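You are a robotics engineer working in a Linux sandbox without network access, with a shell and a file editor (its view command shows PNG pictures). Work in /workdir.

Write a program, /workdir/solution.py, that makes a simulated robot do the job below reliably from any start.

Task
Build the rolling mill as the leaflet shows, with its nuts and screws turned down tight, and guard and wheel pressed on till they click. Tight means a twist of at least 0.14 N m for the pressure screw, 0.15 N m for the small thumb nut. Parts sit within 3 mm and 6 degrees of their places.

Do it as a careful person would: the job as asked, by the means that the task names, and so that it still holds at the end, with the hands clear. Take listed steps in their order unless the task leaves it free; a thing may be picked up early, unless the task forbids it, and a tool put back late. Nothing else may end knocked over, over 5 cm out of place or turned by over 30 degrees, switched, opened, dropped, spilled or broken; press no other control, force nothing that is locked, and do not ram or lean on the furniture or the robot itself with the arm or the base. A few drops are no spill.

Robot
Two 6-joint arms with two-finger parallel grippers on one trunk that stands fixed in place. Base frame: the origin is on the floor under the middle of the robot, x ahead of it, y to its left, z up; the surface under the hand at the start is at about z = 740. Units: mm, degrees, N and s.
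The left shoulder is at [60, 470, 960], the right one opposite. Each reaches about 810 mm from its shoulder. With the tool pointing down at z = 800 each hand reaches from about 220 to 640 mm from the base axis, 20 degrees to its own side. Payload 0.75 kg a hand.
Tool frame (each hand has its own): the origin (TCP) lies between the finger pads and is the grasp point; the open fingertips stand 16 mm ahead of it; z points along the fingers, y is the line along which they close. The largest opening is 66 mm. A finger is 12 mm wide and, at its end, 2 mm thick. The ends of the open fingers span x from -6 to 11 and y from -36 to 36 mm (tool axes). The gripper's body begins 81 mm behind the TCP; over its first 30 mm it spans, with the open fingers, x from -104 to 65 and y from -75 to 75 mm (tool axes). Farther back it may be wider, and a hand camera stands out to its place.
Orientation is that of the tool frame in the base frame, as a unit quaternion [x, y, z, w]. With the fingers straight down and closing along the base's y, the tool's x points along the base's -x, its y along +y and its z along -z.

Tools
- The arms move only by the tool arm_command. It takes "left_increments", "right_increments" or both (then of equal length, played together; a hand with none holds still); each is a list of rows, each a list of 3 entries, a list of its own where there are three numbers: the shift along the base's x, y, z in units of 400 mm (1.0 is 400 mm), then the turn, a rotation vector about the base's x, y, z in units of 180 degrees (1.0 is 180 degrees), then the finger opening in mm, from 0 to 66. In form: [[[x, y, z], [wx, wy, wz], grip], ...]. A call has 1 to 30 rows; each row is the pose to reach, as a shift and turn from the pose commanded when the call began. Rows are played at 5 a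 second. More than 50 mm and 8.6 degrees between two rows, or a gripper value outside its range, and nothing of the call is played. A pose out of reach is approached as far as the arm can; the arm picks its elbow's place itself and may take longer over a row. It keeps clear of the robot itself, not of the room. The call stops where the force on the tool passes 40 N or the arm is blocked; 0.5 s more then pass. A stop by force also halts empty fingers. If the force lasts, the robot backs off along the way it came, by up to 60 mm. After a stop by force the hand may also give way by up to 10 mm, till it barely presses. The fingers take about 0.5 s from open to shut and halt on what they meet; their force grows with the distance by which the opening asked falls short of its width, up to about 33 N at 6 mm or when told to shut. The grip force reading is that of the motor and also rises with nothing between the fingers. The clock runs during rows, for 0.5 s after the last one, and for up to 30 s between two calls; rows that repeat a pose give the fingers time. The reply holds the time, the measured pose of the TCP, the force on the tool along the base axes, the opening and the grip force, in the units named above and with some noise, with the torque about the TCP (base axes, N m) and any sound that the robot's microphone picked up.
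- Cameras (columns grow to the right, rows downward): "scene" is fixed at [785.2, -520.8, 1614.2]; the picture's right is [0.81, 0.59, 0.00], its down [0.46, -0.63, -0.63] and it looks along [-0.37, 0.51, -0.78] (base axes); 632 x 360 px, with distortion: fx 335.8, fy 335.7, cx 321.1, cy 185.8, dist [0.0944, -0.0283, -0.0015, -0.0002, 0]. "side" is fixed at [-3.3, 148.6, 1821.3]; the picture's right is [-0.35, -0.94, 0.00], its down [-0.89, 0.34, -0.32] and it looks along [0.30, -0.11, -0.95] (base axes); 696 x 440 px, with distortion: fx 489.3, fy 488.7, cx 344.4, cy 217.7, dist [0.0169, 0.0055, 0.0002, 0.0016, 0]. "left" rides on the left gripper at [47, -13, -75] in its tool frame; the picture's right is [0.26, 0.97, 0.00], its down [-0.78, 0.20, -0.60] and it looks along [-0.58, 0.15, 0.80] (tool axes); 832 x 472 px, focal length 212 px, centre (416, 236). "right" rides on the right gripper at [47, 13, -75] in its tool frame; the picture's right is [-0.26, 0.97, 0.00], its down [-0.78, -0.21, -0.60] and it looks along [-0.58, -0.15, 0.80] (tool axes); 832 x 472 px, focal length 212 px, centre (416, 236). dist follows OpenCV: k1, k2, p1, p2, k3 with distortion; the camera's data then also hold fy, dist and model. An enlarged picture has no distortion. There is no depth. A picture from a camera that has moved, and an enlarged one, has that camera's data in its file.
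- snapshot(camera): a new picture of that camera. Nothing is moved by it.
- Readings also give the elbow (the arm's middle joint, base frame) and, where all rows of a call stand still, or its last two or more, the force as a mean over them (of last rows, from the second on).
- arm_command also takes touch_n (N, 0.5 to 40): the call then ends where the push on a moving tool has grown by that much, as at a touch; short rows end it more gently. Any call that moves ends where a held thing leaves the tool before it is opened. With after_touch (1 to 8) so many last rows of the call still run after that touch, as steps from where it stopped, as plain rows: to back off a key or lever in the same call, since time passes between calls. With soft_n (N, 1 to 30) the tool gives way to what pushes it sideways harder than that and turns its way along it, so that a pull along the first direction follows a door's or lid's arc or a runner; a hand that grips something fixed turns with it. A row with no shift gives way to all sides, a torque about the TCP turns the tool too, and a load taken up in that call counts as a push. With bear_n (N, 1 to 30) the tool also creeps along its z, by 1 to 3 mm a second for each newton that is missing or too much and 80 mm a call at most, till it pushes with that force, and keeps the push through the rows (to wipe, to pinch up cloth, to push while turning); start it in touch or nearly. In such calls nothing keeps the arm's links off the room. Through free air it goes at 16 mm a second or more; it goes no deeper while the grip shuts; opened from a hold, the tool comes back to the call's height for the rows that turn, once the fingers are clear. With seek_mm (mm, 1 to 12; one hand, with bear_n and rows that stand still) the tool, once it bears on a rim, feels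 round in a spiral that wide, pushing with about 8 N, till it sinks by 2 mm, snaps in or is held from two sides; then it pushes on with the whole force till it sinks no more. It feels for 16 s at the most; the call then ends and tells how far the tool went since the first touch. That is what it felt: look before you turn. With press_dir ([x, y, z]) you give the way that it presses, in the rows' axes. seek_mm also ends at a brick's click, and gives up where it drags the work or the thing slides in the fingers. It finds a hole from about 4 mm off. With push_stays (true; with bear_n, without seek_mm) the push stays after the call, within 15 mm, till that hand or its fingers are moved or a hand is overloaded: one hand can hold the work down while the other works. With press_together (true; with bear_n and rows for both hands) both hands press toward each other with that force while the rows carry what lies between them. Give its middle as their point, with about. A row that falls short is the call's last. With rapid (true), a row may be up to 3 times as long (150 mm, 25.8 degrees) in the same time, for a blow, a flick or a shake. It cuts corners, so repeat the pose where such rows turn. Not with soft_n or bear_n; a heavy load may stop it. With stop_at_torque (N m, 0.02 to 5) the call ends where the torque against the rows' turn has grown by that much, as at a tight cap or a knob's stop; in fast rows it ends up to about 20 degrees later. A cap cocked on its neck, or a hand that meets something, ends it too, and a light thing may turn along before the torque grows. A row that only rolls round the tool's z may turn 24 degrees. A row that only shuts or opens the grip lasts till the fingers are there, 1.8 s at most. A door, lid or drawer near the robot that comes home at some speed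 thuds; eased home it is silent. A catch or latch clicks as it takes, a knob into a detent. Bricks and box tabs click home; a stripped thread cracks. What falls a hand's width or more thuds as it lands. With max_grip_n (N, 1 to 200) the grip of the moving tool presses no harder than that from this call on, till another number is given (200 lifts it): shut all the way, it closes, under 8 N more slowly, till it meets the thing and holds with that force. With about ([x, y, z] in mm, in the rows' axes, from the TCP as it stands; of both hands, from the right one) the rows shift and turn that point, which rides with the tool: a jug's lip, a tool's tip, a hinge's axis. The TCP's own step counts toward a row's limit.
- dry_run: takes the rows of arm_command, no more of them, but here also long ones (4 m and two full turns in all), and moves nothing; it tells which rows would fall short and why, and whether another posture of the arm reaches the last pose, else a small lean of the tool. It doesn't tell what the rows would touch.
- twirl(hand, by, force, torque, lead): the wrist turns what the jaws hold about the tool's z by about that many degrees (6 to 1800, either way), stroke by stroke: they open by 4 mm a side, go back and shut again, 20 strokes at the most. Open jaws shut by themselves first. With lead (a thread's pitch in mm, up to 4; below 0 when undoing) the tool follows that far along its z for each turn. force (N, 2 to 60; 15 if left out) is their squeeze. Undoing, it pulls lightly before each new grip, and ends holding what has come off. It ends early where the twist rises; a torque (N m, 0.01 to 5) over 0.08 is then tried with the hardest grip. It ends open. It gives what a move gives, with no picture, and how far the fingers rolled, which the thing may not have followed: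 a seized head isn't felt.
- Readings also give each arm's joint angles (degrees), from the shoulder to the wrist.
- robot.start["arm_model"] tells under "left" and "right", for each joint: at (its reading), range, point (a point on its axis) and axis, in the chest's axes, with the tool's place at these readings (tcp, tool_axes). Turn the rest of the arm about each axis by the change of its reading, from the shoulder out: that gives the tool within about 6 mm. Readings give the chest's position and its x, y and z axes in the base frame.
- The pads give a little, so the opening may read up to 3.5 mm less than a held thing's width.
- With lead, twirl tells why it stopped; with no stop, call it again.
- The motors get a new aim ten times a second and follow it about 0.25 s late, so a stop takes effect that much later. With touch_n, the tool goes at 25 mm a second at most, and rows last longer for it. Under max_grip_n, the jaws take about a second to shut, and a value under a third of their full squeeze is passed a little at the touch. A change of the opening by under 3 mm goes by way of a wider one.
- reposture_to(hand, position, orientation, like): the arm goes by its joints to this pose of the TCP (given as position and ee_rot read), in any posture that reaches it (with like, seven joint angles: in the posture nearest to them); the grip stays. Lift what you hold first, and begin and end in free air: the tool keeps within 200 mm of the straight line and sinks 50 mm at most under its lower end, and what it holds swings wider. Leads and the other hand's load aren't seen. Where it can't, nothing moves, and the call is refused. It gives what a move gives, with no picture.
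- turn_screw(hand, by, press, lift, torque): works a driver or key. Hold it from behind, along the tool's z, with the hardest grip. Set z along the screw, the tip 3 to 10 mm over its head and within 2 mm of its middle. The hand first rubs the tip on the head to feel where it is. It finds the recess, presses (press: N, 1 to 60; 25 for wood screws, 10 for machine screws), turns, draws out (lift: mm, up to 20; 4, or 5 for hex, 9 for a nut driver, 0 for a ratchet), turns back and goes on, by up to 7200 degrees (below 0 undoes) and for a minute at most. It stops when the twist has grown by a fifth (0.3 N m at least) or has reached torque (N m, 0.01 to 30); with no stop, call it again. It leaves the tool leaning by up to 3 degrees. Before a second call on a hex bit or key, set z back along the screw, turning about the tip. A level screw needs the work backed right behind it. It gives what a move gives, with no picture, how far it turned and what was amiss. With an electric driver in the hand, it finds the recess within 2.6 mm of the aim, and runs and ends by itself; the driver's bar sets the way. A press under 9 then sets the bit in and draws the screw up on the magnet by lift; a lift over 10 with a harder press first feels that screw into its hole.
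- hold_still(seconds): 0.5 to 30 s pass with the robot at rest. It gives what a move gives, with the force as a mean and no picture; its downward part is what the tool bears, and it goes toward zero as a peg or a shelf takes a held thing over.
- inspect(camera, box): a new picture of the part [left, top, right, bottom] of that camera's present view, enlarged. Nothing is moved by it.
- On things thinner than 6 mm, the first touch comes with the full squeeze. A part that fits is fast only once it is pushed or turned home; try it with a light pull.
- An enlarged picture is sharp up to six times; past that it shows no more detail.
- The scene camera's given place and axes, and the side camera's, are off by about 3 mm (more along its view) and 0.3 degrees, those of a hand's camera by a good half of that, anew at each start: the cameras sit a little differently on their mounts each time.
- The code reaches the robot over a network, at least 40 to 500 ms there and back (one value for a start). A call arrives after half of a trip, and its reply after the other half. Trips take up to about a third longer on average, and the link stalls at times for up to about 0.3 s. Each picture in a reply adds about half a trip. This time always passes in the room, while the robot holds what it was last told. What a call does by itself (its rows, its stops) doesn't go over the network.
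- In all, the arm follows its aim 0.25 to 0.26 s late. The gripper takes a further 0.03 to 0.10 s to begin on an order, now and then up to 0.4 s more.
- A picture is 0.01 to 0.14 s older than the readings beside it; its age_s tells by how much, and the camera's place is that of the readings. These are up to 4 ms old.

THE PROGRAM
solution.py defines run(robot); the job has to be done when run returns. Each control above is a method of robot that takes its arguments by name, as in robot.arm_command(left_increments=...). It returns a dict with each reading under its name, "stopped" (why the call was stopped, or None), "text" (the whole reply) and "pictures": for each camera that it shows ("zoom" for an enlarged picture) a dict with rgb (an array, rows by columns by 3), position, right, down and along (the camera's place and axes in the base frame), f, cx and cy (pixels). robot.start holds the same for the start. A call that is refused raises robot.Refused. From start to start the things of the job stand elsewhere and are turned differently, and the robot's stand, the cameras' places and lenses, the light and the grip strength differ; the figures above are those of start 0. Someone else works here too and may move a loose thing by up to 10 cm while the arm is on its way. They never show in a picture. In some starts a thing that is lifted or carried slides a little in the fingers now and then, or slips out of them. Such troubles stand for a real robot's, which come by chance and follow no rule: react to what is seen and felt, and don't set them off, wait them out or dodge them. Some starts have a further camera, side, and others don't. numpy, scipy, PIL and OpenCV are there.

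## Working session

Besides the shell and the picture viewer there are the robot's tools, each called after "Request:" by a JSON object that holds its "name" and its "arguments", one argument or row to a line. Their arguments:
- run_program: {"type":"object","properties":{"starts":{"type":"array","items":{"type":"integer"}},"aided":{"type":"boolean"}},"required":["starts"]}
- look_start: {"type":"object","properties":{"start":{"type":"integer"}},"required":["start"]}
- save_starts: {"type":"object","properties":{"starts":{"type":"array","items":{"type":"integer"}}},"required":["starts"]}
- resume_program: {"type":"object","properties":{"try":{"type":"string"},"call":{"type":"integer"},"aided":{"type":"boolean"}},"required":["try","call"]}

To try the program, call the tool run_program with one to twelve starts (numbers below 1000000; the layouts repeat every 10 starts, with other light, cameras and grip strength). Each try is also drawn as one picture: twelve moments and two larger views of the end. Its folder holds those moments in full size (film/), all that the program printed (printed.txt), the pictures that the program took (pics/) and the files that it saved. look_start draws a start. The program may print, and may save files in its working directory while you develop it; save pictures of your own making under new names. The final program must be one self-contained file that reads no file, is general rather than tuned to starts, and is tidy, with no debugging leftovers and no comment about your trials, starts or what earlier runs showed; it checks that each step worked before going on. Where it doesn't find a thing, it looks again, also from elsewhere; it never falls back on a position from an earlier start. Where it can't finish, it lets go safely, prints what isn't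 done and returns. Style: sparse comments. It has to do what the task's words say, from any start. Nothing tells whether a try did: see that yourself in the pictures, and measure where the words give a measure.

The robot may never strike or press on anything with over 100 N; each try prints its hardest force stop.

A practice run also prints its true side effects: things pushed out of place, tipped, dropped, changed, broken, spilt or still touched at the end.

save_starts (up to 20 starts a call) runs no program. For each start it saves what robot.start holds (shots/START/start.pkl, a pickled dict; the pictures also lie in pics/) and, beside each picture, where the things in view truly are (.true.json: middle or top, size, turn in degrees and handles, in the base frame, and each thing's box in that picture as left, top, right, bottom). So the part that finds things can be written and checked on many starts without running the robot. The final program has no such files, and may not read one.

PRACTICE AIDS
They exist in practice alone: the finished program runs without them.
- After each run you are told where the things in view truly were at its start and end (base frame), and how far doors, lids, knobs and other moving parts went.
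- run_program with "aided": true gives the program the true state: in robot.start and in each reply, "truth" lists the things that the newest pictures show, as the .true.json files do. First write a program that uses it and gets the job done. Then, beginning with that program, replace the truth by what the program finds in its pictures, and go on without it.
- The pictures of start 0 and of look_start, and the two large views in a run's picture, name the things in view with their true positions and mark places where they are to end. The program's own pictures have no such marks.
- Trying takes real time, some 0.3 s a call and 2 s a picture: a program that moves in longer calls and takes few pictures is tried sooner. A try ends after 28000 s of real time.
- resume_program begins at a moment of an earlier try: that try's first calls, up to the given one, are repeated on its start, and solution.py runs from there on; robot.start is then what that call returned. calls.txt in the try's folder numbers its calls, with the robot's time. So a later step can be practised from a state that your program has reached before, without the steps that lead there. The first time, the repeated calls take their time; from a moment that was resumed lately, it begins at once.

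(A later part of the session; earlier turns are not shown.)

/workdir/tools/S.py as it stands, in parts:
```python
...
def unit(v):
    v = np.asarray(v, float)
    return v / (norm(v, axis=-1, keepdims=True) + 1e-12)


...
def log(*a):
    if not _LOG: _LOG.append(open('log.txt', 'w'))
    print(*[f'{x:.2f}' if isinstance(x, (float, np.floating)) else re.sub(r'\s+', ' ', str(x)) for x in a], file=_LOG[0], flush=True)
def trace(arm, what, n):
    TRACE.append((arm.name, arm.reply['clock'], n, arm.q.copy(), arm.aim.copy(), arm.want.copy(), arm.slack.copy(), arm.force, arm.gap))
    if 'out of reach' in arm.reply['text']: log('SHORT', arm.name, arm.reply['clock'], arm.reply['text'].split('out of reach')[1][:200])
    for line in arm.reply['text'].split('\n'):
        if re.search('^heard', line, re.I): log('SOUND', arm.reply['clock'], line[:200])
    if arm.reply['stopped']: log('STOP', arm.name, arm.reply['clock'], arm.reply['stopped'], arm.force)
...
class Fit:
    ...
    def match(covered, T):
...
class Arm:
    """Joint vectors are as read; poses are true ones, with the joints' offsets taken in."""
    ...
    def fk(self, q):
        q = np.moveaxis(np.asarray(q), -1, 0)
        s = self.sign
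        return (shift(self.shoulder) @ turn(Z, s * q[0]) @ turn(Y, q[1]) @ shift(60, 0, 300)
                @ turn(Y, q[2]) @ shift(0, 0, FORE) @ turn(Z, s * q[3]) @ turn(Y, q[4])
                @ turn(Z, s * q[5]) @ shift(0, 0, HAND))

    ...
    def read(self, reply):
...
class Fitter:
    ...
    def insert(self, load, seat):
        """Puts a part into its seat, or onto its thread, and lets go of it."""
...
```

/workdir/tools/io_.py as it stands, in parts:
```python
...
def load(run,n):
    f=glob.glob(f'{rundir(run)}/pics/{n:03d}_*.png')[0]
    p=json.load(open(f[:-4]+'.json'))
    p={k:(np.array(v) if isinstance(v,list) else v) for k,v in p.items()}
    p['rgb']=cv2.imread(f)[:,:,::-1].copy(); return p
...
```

```bash
cd /workdir/tools && cat > /tmp/a.py <<'EOF'
import sys,pickle,glob,numpy as np,re
np.set_printoptions(linewidth=200,suppress=True,precision=2)
E=[]
for d in sorted(glob.glob('/workdir/runs/039_*')):
    tr=pickle.load(open(d+'/trace.pkl','rb'))
    for a,b in zip(tr,tr[1:]):
        if a[2]>=7 and b[2]<=6 and a[0]==b[0] and b[1]-a[1]>1.8 and abs(a[3]-a[5]).max()<8: E.append(a[3]-a[5])
E=np.array(E); print(len(E)); 
for p in (50,75,90,95,99): print(p,np.percentile(abs(E),p,axis=0))
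for t in (0.8,1,1.2,1.5): print(t,(abs(E).max(1)>t).mean())
# in-slot score ratios
import collections
R=collections.defaultdict(list)
for d in sorted(glob.glob('/workdir/runs/039_*')):
    last=None;eng=False
    for l in open(d+'/log.txt'):
        m=re.match(r'\s*held ([a-z ]+) (\d\.\d+) (\d\.\d+)',l)
        if l.strip().startswith('engage'): eng=True
        if m:
            if eng and last: R[m[1]].append((round(float(m[2])/last,2),float(m[3])))
            last=float(m[2]);eng=False
for k,v in R.items(): print(k,sorted(v)[:7],len(v))
EOF
python3 /tmp/a.py
```

```text
291
50 [0.1  0.27 0.26 0.22 0.25 0.22]
75 [0.17 0.57 0.55 0.49 0.49 0.41]
90 [0.26 0.91 0.83 0.83 0.83 0.71]
95 [0.33 1.04 1.13 1.09 1.33 1.03]
99 [0.48 1.46 1.87 2.34 2.02 1.67]
0.8 0.32989690721649484
1 0.2027491408934708
1.2 0.11683848797250859
1.5 0.06872852233676977
half bearing [(0.98, 0.69), (0.98, 0.74), (0.99, 0.56), (0.99, 0.58), (0.99, 0.74), (1.0, 0.6), (1.0, 0.62)] 18
long roller [(0.99, 0.78), (1.04, 0.78), (1.12, 0.26), (1.12, 0.53), (1.18, 0.53)] 5
double bearing [(0.94, 0.75), (0.99, 0.63), (0.99, 0.73), (0.99, 0.8), (1.0, 0.63), (1.0, 0.72), (1.0, 0.8)] 13
short roller [(0.95, 0.75), (0.97, 0.72), (0.99, 0.74), (1.0, 0.76), (1.01, 0.66)] 5
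feed table [(0.97, 0.87), (1.0, 0.69), (1.0, 0.74), (1.0, 0.92), (1.01, 0.86), (1.06, 0.84), (1.07, 0.84)] 8
guard [(0.97, 0.84), (0.99, 0.64), (1.0, 0.74), (1.0, 0.8), (1.02, 0.84), (1.03, 0.69), (1.03, 0.8)] 12
yoke [(0.88, 0.66), (0.99, 0.72), (1.0, 0.62), (1.0, 0.69), (1.01, 0.54), (1.01, 0.7), (1.01, 0.7)] 9
nut [(0.95, 0.74), (0.98, 0.63), (0.98, 0.66), (0.99, 0.71), (0.99, 0.73), (0.99, 0.73), (0.99, 0.74)] 22
pressure screw [(0.97, 0.75), (1.0, 0.69), (1.0, 0.7), (1.0, 0.75), (1.0, 0.76), (1.01, 0.72), (1.01, 0.77)] 12
wheel [(0.59, 0.65), (0.7, 0.56), (0.99, 0.65), (0.99, 0.65), (1.0, 0.45), (1.0, 0.61), (1.0, 0.65)] 11
```

```bash
cd /workdir && G='creep\|righted\|home' W=170 tools/P 39 48 1160 1420 | cut -c1-190
```

```text
 stroke 4.8 turns 1.8 1766.80 q7 164.82 gap 21.60 F [-11.7 -16.6 -12.1] T 0.04 off [0.55 0.36 3.67] lag 0.18
 stroke 3.8 turns 2.7 1779.40 q7 164.72 gap 21.60 F [-7.3 -11.7 -8.1] T 0.08 off [0.24 -0.81 3.9] lag 0.28
 stroke 2.8 turns 3.7 1791.20 q7 164.34 gap 21.60 F [-5.3 -6.8 -7.] T 0.06 off [0.61 -0.43 1.98] lag 0.66
 stroke 1.8 turns 4.6 1804.50 q7 164.67 gap 21.60 F [-1.9 -4.2 -0.4] T 0.11 off [0.22 -1.22 2.99] lag 0.33
 stroke 0.8 turns 5.5 1816.60 q7 164.34 gap 21.60 F [-4.7 -6.2 -4.9] T 0.04 off [0.19 -1.48 -0.76] lag 0.66
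STOP right 1827.70 stopped in row 12 (right hand): the torque grew by the amount asked; the commanded pose is now the measured one [-1.2 0. -0.2]
 stroke 0.0 turns 6.1 1827.70 q7 57.90 gap 21.80 F [-1.2 0. -0.2] T -0.08 off [1.47 -0.14 1.87] lag 0.00
 settle [0.11 -0.13 0.46 0.5 0.7 -0.09] [-0.23 0.12 0.23 -0.2 -0.4 -0.92] 1829.90
 twists [0.17 0.26 0.2 0.13 0.09 0.26 0.19 0.17 0.11 0.19 0.27 0.16 0.11 0.13 0.26]
DONE 13 nut 1865.30
route nut 1.20 right seat 1865.30
 examine nut 0.89 [0.92 0.94 0. 1.] [-2.38 -3.87 0.18 0.67 -1.76 -7.75]
 [o176] spot dark [278.35 -326.22 750.] ('yoke', (0.6277718795314612), ([272.48, -335.05, 794.37]))
 spot dark [279.37 -404.14 750.] None
pick right nut [323.73 -342.1 746.63] cost 2.01 1.09 0.78 tilt 20.01 open 34.30 22.30 askew 0 lead 57.14
 gap 22.10 [0.7 1. 7.5]
 held nut 0.92 0.71 [0.12 0.79 0.07 -0.06 0.75 0.28] 22.10
 [o177] frame 0.90 0.05 [-0.05 0.12 1.22 2.9 -0.92 0.85]
 [o178] [o179] engage nut (0, 0) in 3.77 of 6.50 [-1.37 -0.45] [10.7 9.9 13.7]
 engage nut (0, 0) in 3.77 of 6.50 [-1.37 -0.45] [10.7 9.9 13.7]
 held nut 0.97 0.72 [0.07 0.21 0.06 0.35 0.18 -2.27] 21.80
 [o180] in nut early 0.00 short 8.47 [0.68 -0.08 -0.23 1.37 0.9 8.47] [11.3 10.6 13.1] False
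 frame 0.80 0.18 [-0.45 0.29 -0.12 0.7 0.37 2.26]
 [o181] [o182] [o183]gauge nut [0.23 0.2 0.28 0.28 0.26] 1.00 [0.13 -0.87 0.04 -0.23 -0.02 11.32] ray 20.80
 frame 0.78 0.17 [-0.37 0.27 0.28 1.13 0.11 0.76]
 [o184] [o185] [o186]gauge nut [0.17 0.14 0.14 0.1 0.15] 1.00 [0.37 -0.11 0.07 -0.13 0.05 -2.46] ray 32.96
 frame 0.79 0.28 [-0.13 0.25 0.22 0.82 0.22 1.28]
 [o187] [o188] [o189]gauge nut [0.36 0.29 0.29 0.26 0.28] 0.98 [-1.38 0.28 -0.08 -0.03 0.14 -3.61] ray 37.35
 frame 0.85 0.19 [0.21 0.26 0.16 1.16 0. 1.11]
 [o190] [o191] [o192]gauge nut [0.24 0.24 0.23 0.29 0.3] 1.00 [1.08 0.57 -0.07 -0. 0.08 13.7] ray 51.05
UNSEAT nut
TROUBLE the nut is not in its place
route nut 1.20 right seat 1929.40
 examine nut 0.25 0 [-28.42 3.53 2.35 0.37 0.74 -6.99]
 [o193]lost nut [299.57 -35.2 873.17]
TROUBLE the nut is not where it was
 spot grey [278.25 -79.54 750.] None
 spot dark [278.26 -90.95 750.] None
 spot dark [278.24 -63.57 750.] None
 spot copper [436.23 -198.55 750.] None
 spot copper [571.4 -178.46 750.] None
 spot copper [442.63 -122.85 750.] None
 spot copper [586.04 -117.19 750.] None
 spot grey [732.52 31.53 750.] None
 spot grey [281.52 -192.47 750.] None
 spot grey [281.41 -69.57 750.] None
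 spot dark [281.52 -192.47 750.] None
 spot dark [281.41 -69.57 750.] None
 spot brass [768.38 80.74 750.] None
route nut 1.20 right seat 1964.30
 examine nut 0.92 [0.95 0.93 0. 1.] [-3.65 -5.42 -0.45 1.31 -0.03 -3.48]
 [o194] spot grey [282.21 -74.98 750.] None
 spot dark [282.21 -74.98 750.] None
pick right nut [391.61 -207.44 753.59] cost 0.01 1.12 0.08 tilt 9.55 open 34.30 22.30 askew 0 lead 85.61
 gap 22.10 [6.8 6.3 9.8]
 held nut 0.81 0.75 [-0.07 3.65 -0.03 0.73 1.03 -2.62] 22.10
 [o195] frame 0.76 0.13 [-0.25 0.01 0.15 0.54 -0.15 2.53]
 [o196] [o197] engage nut (0, 0) in 7.24 of 6.50 [0.42 0.37] [2.3 3.3 4.8]
 engage nut (0, 0) in 7.24 of 6.50 [0.42 0.37] [2.3 3.3 4.8]
 held nut 0.83 0.77 [0.15 1.15 0. 0.35 0.09 -0.52] 22.10
 [o198] in nut early 0.00 short 4.25 [-0.06 -0.1 0.01 0.19 -0.35 4.25] [1.9 4.1 4.5] False
 frame 0.71 0.19 [-0.52 0.11 0.24 0.69 0.11 2.68]
 [o199] [o200] [o201]gauge nut [0.81 0.81 0.81 0.82 0.38] 1.00 [-1.11 -0.64 0.31 0.29 0.1 3.33] ray 19.59
 stroke 2.3 turns 0.9 2035.20 q7 164.09 gap 21.60 F [-2. -4.1 2.3] T 0.05 off [0.74 -1.91 2.27] lag 0.91
 stroke 1.3 turns 1.8 2046.80 q7 164.30 gap 21.60 F [3.2 4.8 0.4] T 0.08 off [0.64 -0.48 2.4] lag 0.70
 stroke 0.3 turns 2.7 2057.60 q7 164.59 gap 21.60 F [2.2 4.9 -0.3] T 0.10 off [1.09 0.06 2.13] lag 0.41
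 stroke 0.0 turns 3.7 2068.20 q7 164.83 gap 21.60 F [0.6 1.3 0.2] T 0.10 off [1.09 -0.59 1.4] lag 0.17
 stroke 0.0 turns 4.6 2078.70 q7 164.46 gap 21.60 F [0.7 -0.7 -0.7] T 0.04 off [0.87 -0.67 1.41] lag 0.54
 stroke 0.0 turns 5.5 2089.20 q7 164.64 gap 21.60 F [1.2 0.5 -0.2] T 0.02 off [0.71 0.66 1.34] lag 0.36
STOP right 2099.20 stopped in row 11 (right hand): the torque grew by the amount asked; the commanded pose is now the measured one [2. 5.7 3.2]
 stroke 0.0 turns 6.1 2099.20 q7 37.39 gap 21.60 F [2. 5.7 3.2] T -0.03 off [1.13 -0.65 1.5] lag 0.00
 settle [0.11 0.02 0.58 0.01 0.1 -0.09] [0.02 -0.11 0.11 0.4 -0.3 -0.3] 2102.20
 twists [0.15 0.19 0.24 0.12 0.06 0.25 0.28 0.22 0.19 0.1 0.22 0.19 0.15 0.14 0.21 0.24]
DONE 14 nut 2139.80
route nut 3.65 right seat 2139.80
 examine nut 0.85 [0.85 0.99 0. 1.] [0.71 0.11 -0.67 -0.17 0.05 0.48]
 [o202] spot copper [448.2 -119.66 750.] None
pick right nut [308.61 -124.85 748.3] cost 2.24 1.12 0.30 tilt 17.88 open 34.30 22.30 askew 0 lead 88.41
 gap 21.60 [-4.5 -7.1 5.5]
 held nut 0.86 0.77 [0.16 -0.17 -0.04 0.34 1.29 -0.14] 21.60
 [o203] frame 0.85 0.06 [0.13 0.17 -0.92 -0.11 -0.42 -1.03]
 [o204] [o205] engage nut (0, 0) in 5.21 of 6.50 [0.69 -0.07] [3.5 2.7 8.3]
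 engage nut (0, 0) in 5.21 of 6.50 [0.69 -0.07] [3.5 2.7 8.3]
 held nut 0.85 0.79 [0.04 5.33 -0.01 0.35 -0.13 -0.3] 21.60
 [o206] in nut early 0.00 short 7.69 [0.36 -0.31 -0.08 0.53 0.69 7.69] [2.6 4.3 10.] False
 frame 0.76 0.10 [-0.36 0.17 -0.08 0.05 1.29 -3.02]
 [o207] [o208] [o209]gauge nut [0.81 0.81 0.81 0.81 0.81] 1.00 [-0.38 1.04 -0.47 0.21 -0.1 8.14] ray 18.61
 stroke 6.5 turns 0.9 2209.90 q7 -164.39 gap 21.80 F [-0.9 0.9 4.6] T 0.08 off [-0.49 0.32 7.85] lag -0.61
 stroke 5.5 turns 1.8 2221.20 q7 -164.04 gap 21.80 F [-3.1 4. -0.4] T 0.10 off [-0.47 0.42 6.4] lag -0.96
 stroke 4.5 turns 2.7 2231.40 q7 -164.43 gap 21.80 F [-2. 2.4 -0.2] T 0.10 off [-0.5 0.07 5.09] lag -0.57
 stroke 3.5 turns 3.7 2242.60 q7 -164.18 gap 21.80 F [-16.5 21.1 -4.7] T 0.10 off [-1.09 0.62 4.6] lag -0.82
STOP left 2247.70 stopped in row 14 (left hand): the force on the tool passed its limit at 40 N (the readings are from after the stop); the commanded pose is now the meas
TROUBLE the nut does not get tight
 settle [-1.83 -1.63 0.21 2.77 -2.65 18.39] [-1.33 -0.98 -0.19 0.87 -1.81 14.32] 2255.80
 frame 0.71 0.21 [-0.34 0.22 -0. 0.96 1.64 -4.76]
 [o210] [o211] [o212]gauge nut [0.82 0.82 0.82 0.82 0.43] 1.00 [0.87 -1.18 -0.26 0.24 0.14 4.94] ray 18.93
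 stroke 3.9 turns 4.6 2271.50 q7 -163.74 gap 21.60 F [-6.1 5.9 -0.1] T 0.08 off [-0.53 -0.73 4.15] lag -1.26
 stroke 2.9 turns 5.5 2283.90 q7 -163.94 gap 21.60 F [0.7 -1.4 -0.7] T 0.06 off [-1.28 -0.22 2.95] lag -1.06
STOP left 2293.10 stopped in row 6 (left hand): the torque grew by the amount asked; the commanded pose is now the measured one [3.6 -3. 2.]
 stroke 1.9 turns 5.8 2293.10 q7 45.20 gap 21.60 F [3.6 -3. 2.] T -0.23 off [-0.14 -0.71 3.27] lag 0.00
 settle [0.09 -0.03 0.69 0.02 0.1 0.03] [0.13 0.22 0.23 -0.4 0.33 -0.5] 2295.30
 twists [0.21 0.13 0.16 0.11 0.2 0.25 0.17 0.12 0.18 0.27 0.24 0.16 0.07 0.19 0.23 0.22 0.12 0.17 0.24]
DONE 15 nut 2337.50
 spot grey [276.74 133.45 750.] None
 spot grey [276.73 -117.6 750.] None
 spot dark [276.74 133.45 750.] None
 spot dark [276.73 -117.6 750.] None
 spot grey [277.1 -131.75 750.] None
 spot grey [276.59 121.29 750.] None
 spot dark [277.1 -131.75 750.] None
 spot dark [276.59 121.29 750.] None
 spot grey [279.56 -246.81 750.] None
 spot brass [751.22 151.72 750.] None
 spot brass [764.32 24.73 750.] None
 spot copper [445.79 -191.6 750.] None
 spot grey [724.5 16.08 750.] None
 spot grey [278.61 243.45 750.] None
 spot dark [278.61 243.45 750.] None
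 spot copper [532.52 -316.85 750.] None
 spot grey [316.96 823.81 750.] None
 spot dark [316.96 823.81 750.] None
 spot grey [315.76 -673.04 750.] None
 spot grey [539.38 -672.27 750.] None
 spot grey [721.03 368.23 750.] None
```

```bash
cd /workdir/tools && cat > /tmp/a.py <<'EOF'
import sys,glob,re
for d in sorted(glob.glob('/workdir/runs/039_*')):
    s=''
    L=open(d+'/log.txt').read().split('\n')
    for i,l in enumerate(L):
        l=re.sub(r'\[ +','[',re.sub(' +',' ',l)).strip()
        m=re.match(r'engage (nut|pressure screw) \((.*)\) in (\S+) of \S+ (\[.*?\]) \[(.*)\]',l)
        if m:
            t=f' in {m[3]}'+m[4]+'F'+m[5].split()[-1]
            if not s.endswith(t): s+=(m[1][:3] if not s else '')+t
        m=re.match(r'held (nut|pressure screw) (\S+) \S+ \[(.*)\]',l)
        if m and s: s+=' slip '+' '.join(m[3].split()[k] for k in (1,5))
        m=re.match(r'in (nut|pressure screw) early \S+ short (\S+)',l)
        if m: s+=' short '+m[2]
        m=re.match(r'gauge (nut|pressure screw) \[(.*?)\] \S+ \[(.*)\]',l)
        if m and s: print(d[-2:],s,'| gauge',max(map(float,m[2].split())),m[3].split()[-1]); s=''
EOF
python3 /tmp/a.py; ls /workdir/runs/039_start48 | grep -v "^o[0-9]"; ls /workdir/runs/039_start48/film
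```

```text
43 nut in 1.56[2.6 -1.25]F11.6 in 2.62[3.35 -1.14]F7.9 slip 8.56 -0.65 slip 2.43 -0.86 in 1.61[3.46 -1.56]F8.1 in 1.89[4.58 -1.59]F9.2 slip 1.21 -0.31 in 1.68[3.06 0.21]F10.6 in 1.52[4.56 1.17]F5.4 slip 0.57 -0.19 in 7.97[-1.8 -0.05]F2.2 slip 2.95 -0.24 short 3.61 | gauge 0.64 4.32
43 nut in 1.71[2.83 -0.57]F11.7 in 7.24[0.5 0.01]F10.9 slip 1.13 -1.45 short 5.73 | gauge 0.71 6.33
43 nut in 4.54[0.42 -0.12]F4.8 slip 3.7 -0.7 short 3.94 | gauge 0.79 4.8
43 nut in 4.42[-1.47 1.79]F12.6 slip -0.91 -0.09 short 8.66 | gauge 0.83 12.35
43 pre in 1.42[5.01 1.39]F15.7 in 1.92[4.66 1.3 ]F13.6 slip 0.75 -0.13 in 2.16[6.51 0.87]F14.5 in 2.57[4.64 0.34]F8. slip 0.78 -0.74 in 2.75[5.64 0.95]F14.5 in 3.36[6.04 0.38]F11.8 slip 5.37 -1.02 in 2.07[1.59 1.54]F10.2 in 2.59[2.23 0.88]F9.8 slip 3.5 -1.34 in 8.03[0.21 -0.03]F5. slip 2.35 -0.89 short 7.82 | gauge 0.81 8.28
43 pre in 9.92[0.16 0.17]F6.3 slip 0.48 -0.53 short 6.98 | gauge 0.78 8.71
47 nut in 2.14[0.25 0.04]F15.2 in 2.28[0.14 -0.08]F8.2 slip 3.45 2.95 in 2.67[0.08 -0.62]F11.9 in 3.69[0.18 -0.71]F13.3 slip 3.27 -1.32 short 9.44 | gauge 0.84 5.92
47 nut in -3.69[2.54 1.42]F11.8 in -3.36[2.93 1.67]F11. slip 1.28 -0.08 in 1.37[0.55 1.58]F5.5 in 4.61[1.18 1.05]F4.2 slip 0.53 0.41 short 8.42 | gauge 0.8 8.74
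47 nut in 2.48[2.84 -0. ]F12. in 7.19[1.95 -0.24]F4.6 slip 2.78 -0.71 short 5.74 | gauge 0.8 6.99
47 nut in 3.37[0.08 0.74]F3.8 in 4.72[-0.5 0.85]F4.6 slip 0.72 1.23 short 8.27 | gauge 0.81 7.
47 pre in 9.79[-1.38 0.49]F5.7 slip 0.56 -0.54 short 6.88 | gauge 0.84 7.25
47 pre in 9.82[-0.59 -0.47]F6.2 slip 0.63 -0.75 short 7.36 | gauge 0.83 11.26
48 nut in 5.30[0.05 -0.2 ]F12.3 slip 2.4 -0.8 short 7.70 | gauge 0.68 -1.66
48 nut in 3.77[-1.37 -0.45]F13.7 slip 0.21 -2.27 short 8.47 | gauge 0.28 11.32
48 nut in 7.24[0.42 0.37]F4.8 slip 1.15 -0.52 short 4.25 | gauge 0.82 3.33
48 nut in 5.21[0.69 -0.07]F8.3 slip 5.33 -0.3 short 7.69 | gauge 0.81 8.14
48 pre in 9.58[1.32 0.02]F4.5 slip 1.89 -0.44 short 8.49 | gauge 0.83 6.12
48 pre in 12.49[-1.24 0.55]F5.6 slip 1.21 -0.31 short 9.72 | gauge 0.76 12.64
52 nut in 2.76[2.21 -0.1 ]F12.3 in 2.88[2.63 -0.08]F11.3 slip 4.89 -0.42 in 2.07[1.87 -0.28]F7.4 in 8.08[-0.83 -0.7 ]F7.7 slip 4.94 -0.82 short 4.94 | gauge 0.77 6.98
52 nut in 2.27[0.8 -0.41]F10.2 in 7.89[-0.17 0.18]F0.5 slip 2.42 -0.61 short 5.00 | gauge 0.79 7.46
52 nut in 1.50[2.4 -0.7]F9.4 in 6.60[1.13 0.19]F-0.4 slip 3.96 0.45 short 5.52 | gauge 0.8 11.92
52 nut in 7.08[-0.41 -0.28]F10.1 slip -1.21 0.29 short 5.93 | gauge 0.81 7.4
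52 pre in 7.62[1.89 -0.98]F5.5 slip 1.51 -1.35 short 7.55 | gauge 0.8 9.69
52 pre in 7.80[1.93 0.28]F5.4 slip 0.25 -0.74 short 10.34 | gauge 0.81 13.23
calls.txt
end.pkl
failed16.pkl
film
film.png
hauled.pkl
log.txt
pics
printed.txt
solution.py
surveyed.pkl
trace.pkl
00_0s.png
01_91s.png
02_202s.png
03_395s.png
04_755s.png
05_1036s.png
06_1417s.png
07_1937s.png
08_2639s.png
09_3084s.png
10_3602s.png
11_4168s.png
```

```bash
cd /workdir/tools && cat > /tmp/a.py <<'EOF'
import sys,pickle,glob,numpy as np,re
sys.path.insert(0,'/workdir/tools')
import S
np.set_printoptions(linewidth=200,suppress=True,precision=2)
R=[]
import types
for d in sorted(glob.glob('/workdir/runs/03[89]_*')):
    tr=pickle.load(open(d+'/trace.pkl','rb'))
    st=pickle.load(open('/workdir/shots/0/start.pkl','rb'))
    arms={n:S.Arm(types.SimpleNamespace(start=st),n) for n in('left','right')}
    for i in range(8,len(tr)):
        a,b=tr[i-1],tr[i]
        if a[0]!=b[0] or a[2]!=2 or not 5<=b[2]<=6 or tr[i-2][2]!=2 or not 5<b[8]<55: continue
        arm=arms[a[0]]
        dz=(arm.fk(b[5])-arm.fk(a[5]))[:3,3]
        if not(-14<dz[2]<-8 and abs(dz[:2]).max()<1): continue
        j=i-1
        while np.allclose(tr[j-1][5],a[5]): j-=1
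        wind=(a[4]-tr[j][4])
        ea,eb=a[3]-a[5],b[3]-b[5]
        J=(arm.fk(a[3]+np.eye(6)*.1)[:,:3,3]-arm.fk(a[3])[:3,3]).T*10
        rad=S.unit((arm.fk(a[3])[:3,3]-arm.shoulder)*(1,1,0)); B=np.array([rad,np.cross(S.Z,rad),S.Z]); J=B@J
        R.append(dict(n=i-j,ea=ea,eb=eb,wind=wind,J=J,F=b[7][2],dq=b[5]-a[5],sl=a[6],slb=b[6],gap=b[8]))
free=[r for r in R if r['F']<8.5]
print(len(R),len(free))
for k in range(5):
    A=np.array([[r['ea'][k],r['wind'][k],r['slb'][k]-r['sl'][k],r['slb'][k],1] for r in free]); y=np.array([r['eb'][k] for r in free])
    c=np.linalg.lstsq(A,y,rcond=None)[0]; print(k,c,'sd change',np.std(y-A[:,0]).round(2),'resid',np.std(y-A@c).round(2),'sd y',y.std().round(2),'sd ea',A[:,0].std().round(2),'dq',np.mean([abs(r['dq'][k]) for r in free]).round(2))
for name,G in(('free',free),('hit',[r for r in R if r['F']>=8.5])):
    D=np.array([r['J']@(r['eb']-r['ea']) for r in G]); print(name,'dev mean',D.mean(0),'sd',D.std(0))
    for k in range(5): print('  joint',k,np.array([r['J'][:,k]*(r['eb']-r['ea'])[k] for r in G]).mean(0),np.array([r['J'][:,k]*(r['eb']-r['ea'])[k] for r in G]).std(0))
print([ (r['n']) for r in R][:80])
EOF
python3 /tmp/a.py
```

```text
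165 110
0 [ 0.8   0.53 -0.12  0.04 -0.02] sd change 0.09 resid 0.08 sd y 0.11 sd ea 0.07 dq 0.01
1 [ 0.21 -0.02 -0.07 -0.08 -0.08] sd change 0.24 resid 0.2 sd y 0.21 sd ea 0.16 dq 1.02
2 [ 0.54  0.38  0.2  -0.17  0.08] sd change 0.3 resid 0.24 sd y 0.28 sd ea 0.25 dq 0.86
3 [ 0.63  0.28 -0.11  0.06 -0.03] sd change 0.24 resid 0.21 sd y 0.29 sd ea 0.24 dq 0.52
4 [ 0.6   0.62  0.15 -0.03  0.03] sd change 0.27 resid 0.19 sd y 0.29 sd ea 0.27 dq 1.57
free dev mean [ 0.51 -0.09  2.65] sd [0.92 0.73 2.65]
  joint 0 [-0.   -0.11  0.  ] [0.   0.85 0.  ]
  joint 1 [ 0.28 -0.    1.92] [0.36 0.08 2.42]
  joint 2 [ 0.59 -0.02  0.65] [1.35 0.22 1.72]
  joint 3 [ 0.04 -0.02  0.08] [0.26 0.48 0.5 ]
  joint 4 [-0.4   0.05 -0.01] [0.83 0.45 0.22]
hit dev mean [ 1.45 -0.32  7.59] sd [1.17 0.95 2.8 ]
  joint 0 [-0.   -0.32  0.  ] [0.   0.95 0.  ]
  joint 1 [0.7  0.   5.01] [0.55 0.15 2.49]
  joint 2 [2.12 0.01 2.47] [1.41 0.27 1.77]
  joint 3 [ 0.05 -0.01  0.13] [0.26 0.67 0.39]
  joint 4 [-1.41 -0.01 -0.02] [1.33 0.6  0.31]
[2, 2, 4, 4, 1, 4, 4, 1, 2, 1, 4, 2, 4, 1, 1, 1, 2, 1, 1, 4, 1, 3, 1, 1, 4, 1, 1, 3, 2, 2, 1, 4, 1, 2, 3, 1, 1, 2, 1, 1, 2, 2, 4, 4, 1, 2, 4, 4, 4, 4, 1, 2, 3, 4, 4, 1, 1, 4, 1, 4, 1, 1, 1, 4, 1, 3, 1, 1, 1, 1, 1, 1, 2, 1, 1, 2, 4, 5, 1, 1]
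```

```bash
cd /workdir && grep -n "^lost\|TROUBLE\|FAILED" runs/039_start48/log.txt | tail -12; cat runs/039_start48/printed.txt | tail -5; cat tools/ov.py; python3 tools/ov.py 39:48 3 1500 181 184 187 190 193 199
```

```text
1653:TROUBLE a nut was not found
1784:lost nut [741.56 144.08 757.68]
1785:TROUBLE there is no way to bring a nut to its place
1928:lost nut [740.92 144.03 758.03]
1929:TROUBLE there is no way to bring a nut to its place
2074:TROUBLE a nut was not found
2099:lost nut [731.38 153.49 757.72]
2100:TROUBLE there is no way to bring a nut to its place
2117:lost nut [717.98 135.54 759.4 ]
2118:TROUBLE there is no way to bring a nut to its place
2149:TROUBLE there is no way to bring a nut to its place
2150:FAILED 16 nut there is no way to bring a nut to its place
FAILED 16 there is no way to bring a nut to its place
END 19 1
"""ov.py RUN[:START] cols width n n n -> pics/m.png (overlays)"""
import sys,glob,cv2,numpy as np
r=sys.argv[1].split(':'); d=glob.glob(f'/workdir/runs/{int(r[0]):03d}_start{r[1] if r[1:] else "*"}')[0]; cols,w=int(sys.argv[2]),int(sys.argv[3])
ims=[]
for n in sys.argv[4:]:
    f=glob.glob(f'{d}/pics/{int(n[1:]):03d}_*.png')[0] if n[0]=='p' else sorted(glob.glob(f'{d}/film/*'))[int(n[1:])] if n[0]=='f' else f'{d}/o{int(n):03d}.jpg'
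    im=cv2.imread(f); im=cv2.resize(im,(w,w*472//832),interpolation=cv2.INTER_AREA); cv2.putText(im,n,(4,16),0,.55,(0,255,255),1); ims.append(im)
while len(ims)%cols: ims.append(0*ims[0])
cv2.imwrite('/workdir/pics/m.png',np.vstack([np.hstack(ims[i:i+cols]) for i in range(0,len(ims),cols)]))
```

View /workdir/pics/m.png

```text
read_image /workdir/pics/m.png failed: ret.returncode=1, ret.stderr=b'convert: the picture is 4500x1700 pixels; each side may be at most 4096\n'
```

```bash
cd /workdir && python3 tools/ov.py 39:48 3 520 180 181 184 187 190 193
```

```text
(no output)
```

View /workdir/pics/m.png

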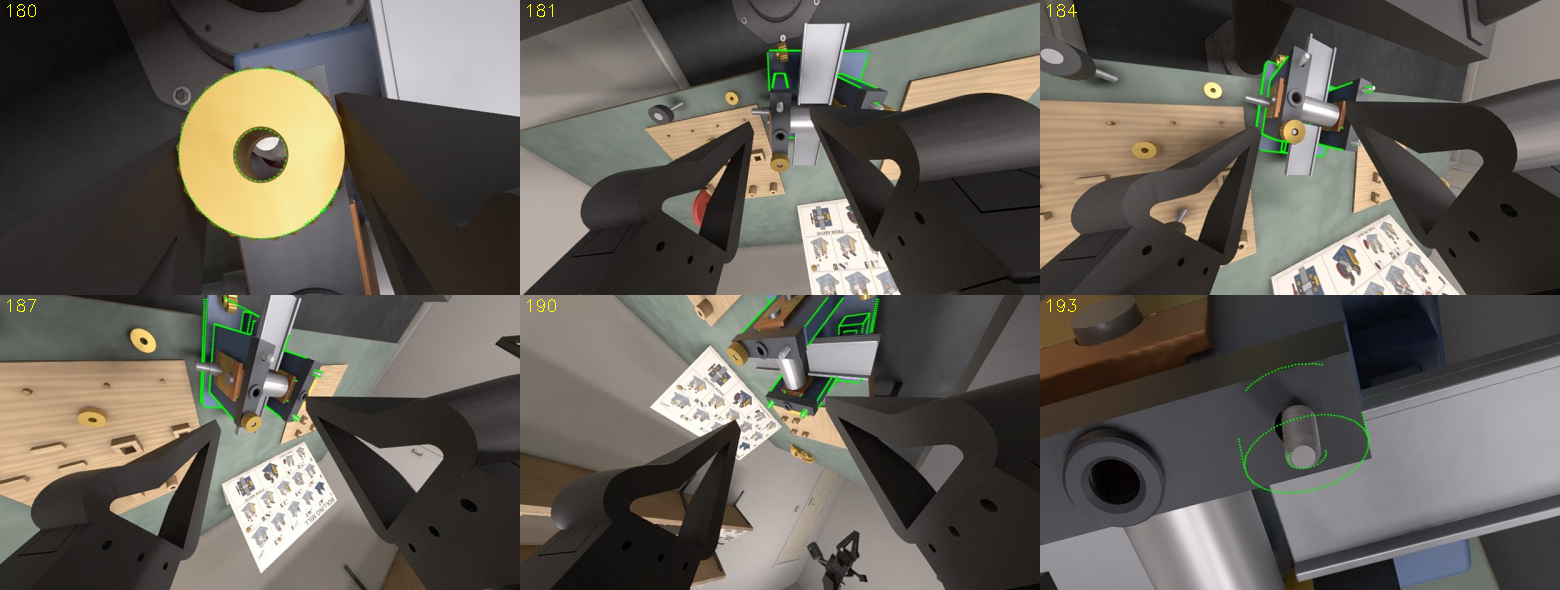

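```bash
cd /workdir && G='creep\|righted\|home' W=170 tools/P 39 52 440 530 | cut -c1-170; echo ....; G='creep\|righted\|home\|spot' W=170 tools/P 39 52 690 775 | cut -c1-170
```

```text
 [o007] [o008] gap 29.90 [-18.1 8.2 5.5]
 frame 0.78 0.88 [0.23 0.04 0. 0.17 -0.03 0.07]
 [o009] [o010] gap 29.90 [-15.7 -13.9 6.3]
 haul [0. 0. -0.06 10.27 4.16 0.] (([0.6 , -0.88, 1.07, 8.61, 7.98, 0.61]), ([19.5, -8.8, -6.8]), 30.2) (([0.54, -0.43, -1.21, 8.28, -0.15, 4.26]), ([19.1, 16.9, -11.7]),
 haul [0. 0. -0.02 0.21 0.37 0.] (([0.72, -0.75, 1.06, 8.96, 8.72, 0.65]), ([21.3, -10. , -7.]), 30.2) (([0.22, -0.44, -1.25, 8.46, 0.17, 4.72]), ([18.2, 15.5, -13.6]), 3
 refind 0.81 0.90 [0.19 -0. -0.47 -1.48 1.45 0.72] [361.73 23.82] -86.00
haul 31.75 stay [45.75] None
SAVED hauled clock 581.40 call 394
route half bearing 3.64 left seat 580.40
lost half bearing [426.42 234.12 756.66]
TROUBLE the half bearing is not where it was
 spot grey [284.66 468.44 750.] None
 spot grey [284.18 221.38 750.] None
 spot dark [284.66 468.44 750.] None
 spot dark [284.18 221.38 750.] None
 spot copper [434.1 292.4 750.] ('half bearing', (0.7910130651149412), ([435.48, 291.19, 755.28]))
 spot grey [283.43 198.07 750.] None
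 spot grey [283.22 467.16 750.] None
 spot dark [283.43 198.07 750.] None
 spot dark [283.22 467.16 750.] None
 spot copper [575.67 305.26 750.] None
 spot grey [749.02 141.32 750.] None
 spot grey [283.07 286.18 750.] None
 spot grey [612.59 362.01 750.] ('short roller', (0.551894965106137), ([572.12, 318.59, 774.6]))
 spot dark [283.07 286.18 750.] None
 spot copper [574.6 274.25 750.] None
 spot grey [713.71 58.72 750.] None
 spot grey [280.58 465.76 750.] None
 spot grey [634.23 378.2 750.] None
 spot grey [708.36 237.77 750.] None
 spot grey [636.54 292.49 750.] None
 spot dark [280.58 465.76 750.] None
route half bearing 5.39 left seat 629.10
 examine half bearing 0.78 [0.79 0.99 0. 1.] [0.68 3.86 -0.33 0.53 -0.25 1.13]
 [o011] spot grey [600.78 322.99 750.] None
 spot dark [584.97 331.69 750.] None
 spot dark [591.36 270.72 750.] None
pick left half bearing [435.69 290.98 755.6] cost 0.00 1.59 3.79 tilt 23.47 open 37.00 25 askew 0 lead 23.11
 gap 24.70 [4.3 0.3 7.]
 held half bearing 0.82 0.85 [0.38 -8.02 -0.09 -0.17 0.49 -1.26] 24.70
 [o012]TROUBLE the half bearing cannot be fitted as it is held
 held half bearing 0.78 0.85 [0. -0.55 0.03 -0.21 0.08 0.38] 24.70
 [o013]
....
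 [o048]pick left double bearing [350.79 284.95 766.36] cost 0.02 0.75 0.32 tilt 20.39 open 37.00 25.00 askew 0 lead inf
 gap 24.80 [-3. 1.7 5.]
 held double bearing 0.88 0.82 [-0.29 -0.29 -0.29 -1.56 0.63 -0.9] 24.80
 [o049] frame 0.79 0.39 [0. -0.05 0.09 -0.16 -0.08 0.07]
 [o050] [o051] engage double bearing (0, 0) in 9.47 of 9 [0.44 1.38] [-0.1 -0.7 3.3]
 engage double bearing (0, 0) in 9.47 of 9 [0.44 1.38] [-0.1 -0.7 3.3]
 held double bearing 0.90 0.79 [-0.01 -0. 0.04 0.01 0. -0.07] 24.80
 [o052] in double bearing early 0.00 short 12.36 [-0.48 -0.87 0.06 -0.97 -1.9 12.36] [-2.7 -6.2 18.8] False
 held double bearing 0.92 0.78 [0.64 0.96 0.09 0.12 -0.08 -0.35] 24.80
 [o053]set down double bearing [0.05 0.08 0.02 -0.61 -0.3 0.63] [-10.7 8.3 5.3]
 examine double bearing 0.90 [0.9 0.99 0. 1.] [0.42 0.07 0.03 0.59 -0.58 -0.03]
 [o054]route double bearing 1.47 left seat 979.30
 settle [-0.13 -0.17 0.02 3.76 -0.32 14.13] [-0.81 -1.19 0.1 6.22 -2.07 11.41] 990.60
 examine double bearing 0.85 [0.85 1. 0. 1.] [-0.42 0.04 -0.02 -0.22 0.16 -0.66]
 [o055] examine nut 0.82 [0.82 0.99 0.01 0.86] [1.67 -0.37 -0.31 -1.35 0.28 0.2]
 [o056]pick left double bearing [389.74 161.29 756.56] cost 0.56 0.75 0.17 tilt 20.14 open 37.00 25.00 askew 0 lead inf
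 gap 24.80 [4.2 -0.8 8.]
 held double bearing 0.83 0.84 [-0.12 0.08 -0.24 -0.8 0.83 -0.04] 24.80
 [o057] frame 0.75 0.46 [0.01 -0.07 0.1 -0.29 -0.11 0.32]
 [o058] [o059] engage double bearing (0, 0) in 10.33 of 9 [-0.19 -0.25] [0.5 -2.8 2.8]
 engage double bearing (0, 0) in 10.33 of 9 [-0.19 -0.25] [0.5 -2.8 2.8]
 held double bearing 0.88 0.73 [-0.12 -0.05 -0.05 -0.09 0.02 0.09] 24.80
 [o060] in double bearing early 3.00 short 12.50 [0.02 -0.72 -0.03 -0.01 -0.39 12.5] [-2. -2.9 15.7] False
 held double bearing 0.88 0.83 [-0.04 -0.75 0.07 0.02 -0.03 -0.32] 24.80
 [o061]set down double bearing [-0.08 -0.15 -0.12 0.58 -1.2 0.38] [-5.3 4.5 8.]
 examine double bearing 0.89 [0.89 0.99 0. 1.] [0.06 0.04 -0.16 0.01 0.61 -0.1]
 [o062]route double bearing 3.09 left seat 1043.60
 examine double bearing 0.87 [0.87 0.99 0. 1.] [0.05 0.18 -0.17 -0.21 -0.39 -0.3]
 [o063] examine nut 0.81 [0.82 0.98 0. 1.] [-2.61 -0. 0.17 -0.81 1.49 -0.16]
 [o064]
```

```bash
cd /workdir && W=150 tools/T 39 52; G='creep\|righted\|home\|spot' W=170 tools/P 39 52 494 690 | cut -c1-150
```

```text
391:haul 73.91 stay [358.5] (([42.26]), ([363., 22.]), -86, ['guard', 'half bearing'], [[[0.8, 0.0, -0.6], [-45.5, 31.0, 78.0]], [[-0.8, 0.0, -0.6], [
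459:haul 31.75 stay [45.75] None
462:lost half bearing [426.42 234.12 756.66]
463:TROUBLE the half bearing is not where it was
526:TROUBLE the half bearing cannot be fitted as it is held
<578:0@773> <631:1@841> <687:2@908> 720:TROUBLE the double bearing does not go home
761:TROUBLE the double bearing does not go home
<804:3@1090> 837:STOP left 1149.40 row 7 : the held thing left the tool [ 9.3 -9.8 2. ]
838:TROUBLE the double bearing is not in the fingers
839:lost double bearing [486.86 67.19 795.26]
<918:4@1247> <953:5@1291> <1003:6@1356> <1039:7@1409> 1065:STOP right 1453.60 row 3 : the force on the tool passed its limit at 40 N (the readings are from after the stop) [-12.8 -12.6 1.2]
<1101:8@1510> <1141:9@1560> 1213:SOUND 1662.20 heard: snap
<1215:10@1668> <1251:11@1708> <1305:12@1789> <1364:13@1961> <1419:14@2107> <1486:15@2287> 1504:STOP left 2307.50 row 7 : the held thing left the tool [-3.3 1.5 0.5]
1505:TROUBLE the nut is not in the fingers
1506:lost nut [337.33 159.38 788.39]
<1567:16@2450> <1626:17@2598> <1675:18@2751> 1702:SOUND 2792.40 heard: snap
<1705:19@2798> 
route half bearing 5.39 left seat 629.10
 examine half bearing 0.78 [0.79 0.99 0. 1.] [0.68 3.86 -0.33 0.53 -0.25 1.13]
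 [o011]pick left half bearing [435.69 290.98 755.6] cost 0.00 1.59 3.79 tilt 23.47 open 37.00 25 askew 0 lead 23.11
 gap 24.70 [4.3 0.3 7.]
 held half bearing 0.82 0.85 [0.38 -8.02 -0.09 -0.17 0.49 -1.26] 24.70
 [o012]TROUBLE the half bearing cannot be fitted as it is held
 held half bearing 0.78 0.85 [0. -0.55 0.03 -0.21 0.08 0.38] 24.70
 [o013]set down half bearing [-0. 0.34 0.45 -0.55 0.84 -0.18] [-15.3 12.1 6.9]
 examine half bearing 0.70 [0.75 0.87 0. 1.] [0.69 -1.33 0.15 -0.08 -0.09 -1.3]
 [o014]route half bearing 4.17 left seat 716.20
 examine half bearing 0.71 [0.84 0.71 0. 1.] [-0.43 1.16 -0.08 -1.11 -0.21 0.72]
 [o015] examine nut 0.80 [0.81 0.97 0. 1.] [-2.13 1.64 0.59 1.97 -0.61 -3.91]
 [o016]pick left half bearing [400.18 162.34 747.39] cost 1.04 1.57 3.00 tilt 30.17 open 37.00 25 askew 0 lead 91.78
 gap 24.50 [13.1 -8.3 0.]
 held half bearing 0.91 0.75 [-0.27 0.08 -0.37 -0.3 0.98 -0.24] 24.50
 [o017] frame 0.82 0.57 [0.07 -0.03 0.03 -0.45 -0.05 0.26]
 [o018] [o019] engage half bearing (0, 0) in 2.90 of 9 [0.95 0.86] [-0.4 -2.3 10.6]
 engage half bearing (0, 0) in 10.48 of 9 [-0.14 -0.56] [0.3 1.4 1.8]
 held half bearing 0.91 0.62 [-0.07 -0.61 0.06 -0.09 -0.02 -0.24] 24.50
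 [o020] in half bearing early 0.00 short 0.25 [-0.18 -0.11 -0.28 0.35 0.28 0.25] [0.6 -2.5 2.8] False
 frame 0.83 0.59 [0.02 -0.03 0.03 -0.58 -0.29 0.3]
 [o021] [o022] [o023]gauge half bearing [0.85 0.85 0.75 0.75 0.71 0.71 0.61] 0.47 [-0.92 0.03 -0.31 -0.2 0.09 0.29] ray 32.07
DONE 0 half bearing 773.90
route half bearing 12.30 left seat 773.90
 examine half bearing 0.70 [0.71 0.99 0. 1.] [1.02 -1.35 -0.03 3.32 0.42 -7.95]
 [o024]pick left half bearing [667.23 343.42 745.05] cost 6.87 1.59 3.72 tilt 22.14 open 57.00 25 askew -12 lead 44.35
 gap 24.70 [-5.9 1.8 4.4]
 held half bearing 0.80 0.85 [-0.01 -8.11 0.64 0.37 0.32 -0.42] 24.70
 [o025] held half bearing 0.75 0.89 [-0.7 3.6 0.01 -0.01 0.09 1.16] 24.70
 [o026] frame 0.79 0.45 [0.24 0.03 0.07 -0.37 0. 0.34]
 [o027] [o028] engage half bearing (0, 0) in 8.67 of 9 [1.26 -0.34] [3.1 -2.1 4.2]
 engage half bearing (0, 0) in 8.67 of 9 [1.26 -0.34] [3.1 -2.1 4.2]
 held half bearing 0.76 0.89 [-0.26 -0.4 -0.21 -0.15 0.02 -0.22] 24.70
 [o029] in half bearing early 0.00 short 1.06 [0.06 0.05 -0.13 -0.71 0.21 1.06] [2.4 -2.6 4.] False
 frame 0.77 0.53 [0.15 0.26 0.02 -0.48 -0.09 0.17]
 [o030] [o031] [o032]gauge half bearing [0.9 0.9 0.3 0.25 0.33 0.34 0.25] 0.63 [0.16 -0.16 -0.2 0.25 -0.15 -0.44] ray 42.29
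DONE 1 half bearing 841.00
route long roller 4.29 left seat 841.00
 examine long roller 0.47 [0.55 0.75 0. 0.98] [-2.3 -0.14 -0.27 0.9 0.9 0.6]
 [o033] examine short roller 0.56 [0.64 0.8 0.01 0.85] [-1.26 1.23 -0.72 1.37 2.51 -2.09]
 [o034]pick left long roller [510.05 308.47 776.16] cost 0.06 0.95 3.29 tilt 1.85 open 44.00 32 askew 0 lead inf
 gap 31.10 [0.1 -0.2 7.]
 held long roller 0.73 0.83 [-0. 0.57 0.08 -0.66 0.54 1.38] 31.10
 [o035] frame 0.86 0.25 [-0.02 -0.06 -0.06 -0.49 -0.03 0.29]
 [o036] [o037] engage long roller (0, 0) in 7.12 of 9 [2.93 -0.06] [-4.4 17.5 3.6]
 engage long roller (0, 0) in 7.12 of 9 [2.93 -0.06] [-4.4 17.5 3.6]
 held long roller 0.82 0.26 [-0.02 1.57 -0.21 -0.31 0.04 -0.15] 31.10
 [o038] in long roller early 0.00 short 5.77 [-0.64 -0.56 0.57 3.32 -1.29 5.77] [-5. 11.2 7.3] False
 frame 0.73 0.33 [-0.02 0.03 -0.05 -0.22 -0.05 0.06]
 [o039] [o040] [o041]gauge long roller [0.54 0.52 0.51 0.61 0.7] 0.27 [0.01 -0.28 -0.73 -1.89 0.03 16.19] ray 41.14
 frame 0.75 0.49 [-0.06 -0.32 -0.08 -0. -0.05 0.56]
 [o042] [o043] [o044]gauge long roller [0.34 0.3 0.43 0.47 0.48] 0.69 [0.06 -0.57 -0.05 2.41 0.21 12.54] ray 53.02
 frame 0.78 0.61 [0.2 0.13 0.02 -0.24 -0.06 0.03]
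 [o045] [o046] [o047]gauge long roller [0.58 0.37 0.35 0.35 0.33] 0.54 [0.01 -0.78 0.83 0.63 -0.09 -2.93] ray 42.34
DONE 2 long roller 908.90
route double bearing 1.09 left seat 908.90
 examine double bearing 0.84 [0.86 0.96 0. 1.] [-1.79 1.08 0.12 -2.35 0.2 2.53]
 [o048]
```

```bash
cd /workdir && python3 tools/ov.py 39:52 3 560 37 38 41 44 47 51; G='righted\|home\|spot' W=170 tools/P 39 52 645 680 | cut -c1-150 | grep -v "^ *frame\|gauge"; G='creep\|righted\|home\|spot' W=170 tools/P 39 52 775 850 | cut -c1-150
```

```text
 creep [-0.15 0.14 0.17 -0.51 -0.46 0.32] [3.2 -0.6 4.7]
 gap 31.10 [0.1 -0.2 7.]
 held long roller 0.73 0.83 [-0. 0.57 0.08 -0.66 0.54 1.38] 31.10
 [o035] frame 0.86 0.25 [-0.02 -0.06 -0.06 -0.49 -0.03 0.29]
 [o036] [o037] creep [-0.31 1.18 -0.16 -2.07 0.01 -0.57] [-0.6 -3. -0.1]
 creep [-0.55 0.49 -0.08 -0.8 0.19 0.26] [0. -0.9 -0.9]
 creep [-0.32 0.07 -0.02 0.01 0.48 -0.87] [0.8 -0.1 -0.2]
 creep [0.16 0.08 -0.46 -0.14 -0.34 -0.36] [0.8 -3.6 -1.2]
 creep [-0.06 -0.05 -0.46 0.15 -0.94 1.] [0.5 -2.2 -1.2]
 creep [0.32 0.1 -0.2 -0.33 0.75 -2.39] [-1.5 7.1 -1.2]
 creep [0.37 0.12 -0.05 -0. 0.75 -0.38] [-1.6 6.6 -0.4]
 creep [-0.29 -0.24 0.25 0.42 -0.02 1.02] [-0.5 1.3 0.8]
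 creep [-0.18 0.12 -0.21 -0.14 -1. 1.12] [-0.1 -0.7 -0.8]
 creep [-0.27 0.06 0.06 -0.38 -0.24 -0.22] [0.1 0.6 -0.3]
 creep [-0.09 -0.02 0. -0.02 0.37 0.81] [-0.7 2.4 1.1]
 creep [0.15 -0.1 0.17 -0.07 1.43 -0.25] [-2. 3.1 0.6]
 creep [0.24 -0.15 -0.21 0.11 0.6 -0.1] [-2.6 6.1 1.]
 creep [0.2 0.13 -0.57 -0.14 -0.77 0.11] [-1.5 6.1 0.1]
 creep [-0.01 0.11 -0.1 -0.09 -0.61 -1.06] [-2.4 14.6 0.3]
 engage long roller (0, 0) in 7.12 of 9 [2.93 -0.06] [-4.4 17.5 3.6]
 engage long roller (0, 0) in 7.12 of 9 [2.93 -0.06] [-4.4 17.5 3.6]
 held long roller 0.82 0.26 [-0.02 1.57 -0.21 -0.31 0.04 -0.15] 31.10
 [o038] in long roller early 0.00 short 5.77 [-0.64 -0.56 0.57 3.32 -1.29 5.77] [-5. 11.2 7.3] False
 [o042] [o043] [o044]
pick left double bearing [390.39 160.99 756.61] cost 1.61 0.82 0.64 tilt 49.97 open 37.00 25.00 askew 0 lead inf
 gap 24.80 [-7.7 3.3 6.4]
 held double bearing 0.84 0.82 [0.81 0.14 -0.02 0.22 0.56 -0.34] 24.80
 [o065] frame 0.81 0.36 [0.02 -0.02 0.01 -0.21 -0.14 -0.]
 [o066] [o067] engage double bearing (0, 0) in 2.01 of 9 [0.07 1.33] [-3.6 0.5 10.7]
 engage double bearing (0, 0) in 13.55 of 9 [-1.09 -0.74] [-1.5 7.6 1.1]
 held double bearing 0.84 0.63 [-0.04 0.5 0.3 0.15 0.01 -0.1] 24.80
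 [o068] in double bearing early 0.00 short -0.26 [0.02 -0.44 -0.08 -0.75 -0.01 -0.26] [-3.3 3.1 5.9] False
 frame 0.82 0.36 [0.01 -0.01 -0.04 -0.15 -0.15 -0.26]
 [o069] [o070] [o071]gauge double bearing [0.93 0.76 0.76 0.64 0.59 0.59 0.49] 0.37 [-0.19 0.03 0.15 0.35 -0.04 0.52] ray 39.21
DONE 3 double bearing 1090.00
route double bearing 13.84 left [486. 66. 740.] 1090.00
 examine double bearing 0.86 [0.86 0.99 0. 1.] [-0.08 0.22 0.1 1.63 2.52 -4.29]
 [o072]pick left double bearing [467.08 454.94 753.45] cost 0.32 1.76 0.90 tilt 40.11 open 54.00 42.00 askew 0 lead inf
 gap 41.60 [2.8 -1.5 3.8]
 held double bearing 0.90 0.87 [0.19 -0.49 -0.09 -2.18 0.85 -1.16] 41.60
 [o073]set down double bearing [-0.3 -0.11 0.37 2.05 -1.11 0.07] [-11.6 8.5 8.1]
 examine double bearing 0.85 [0.87 0.96 0. 1.] [0.27 0.24 -0.11 -0.55 -0.25 -0.35]
 [o074]route double bearing 1.83 left seat 1129.50
 examine double bearing 0.87 [0.87 0.99 0. 1.] [-0.04 -0.12 0.03 0.43 -0.15 0.21]
 [o075]pick left double bearing [488.04 64.42 756.61] cost 0.83 0.95 0.05 tilt 10.00 open 37.00 25.00 askew 0 lead inf
 gap 24.80 [-10.6 11.4 1.8]
STOP left 1149.40 stopped in row 7 (left hand): the held thing left the tool; the commanded pose is now the measured one [9.3 -9.8 2.]
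TROUBLE the double bearing is not in the fingers
lost double bearing [486.86 67.19 795.26]
 settle [-1.09 -0.88 -0.11 3.19 -3.89 13.65] [-0.86 -0.66 -0.06 1.59 -2.7 10.25] 1152.60
```

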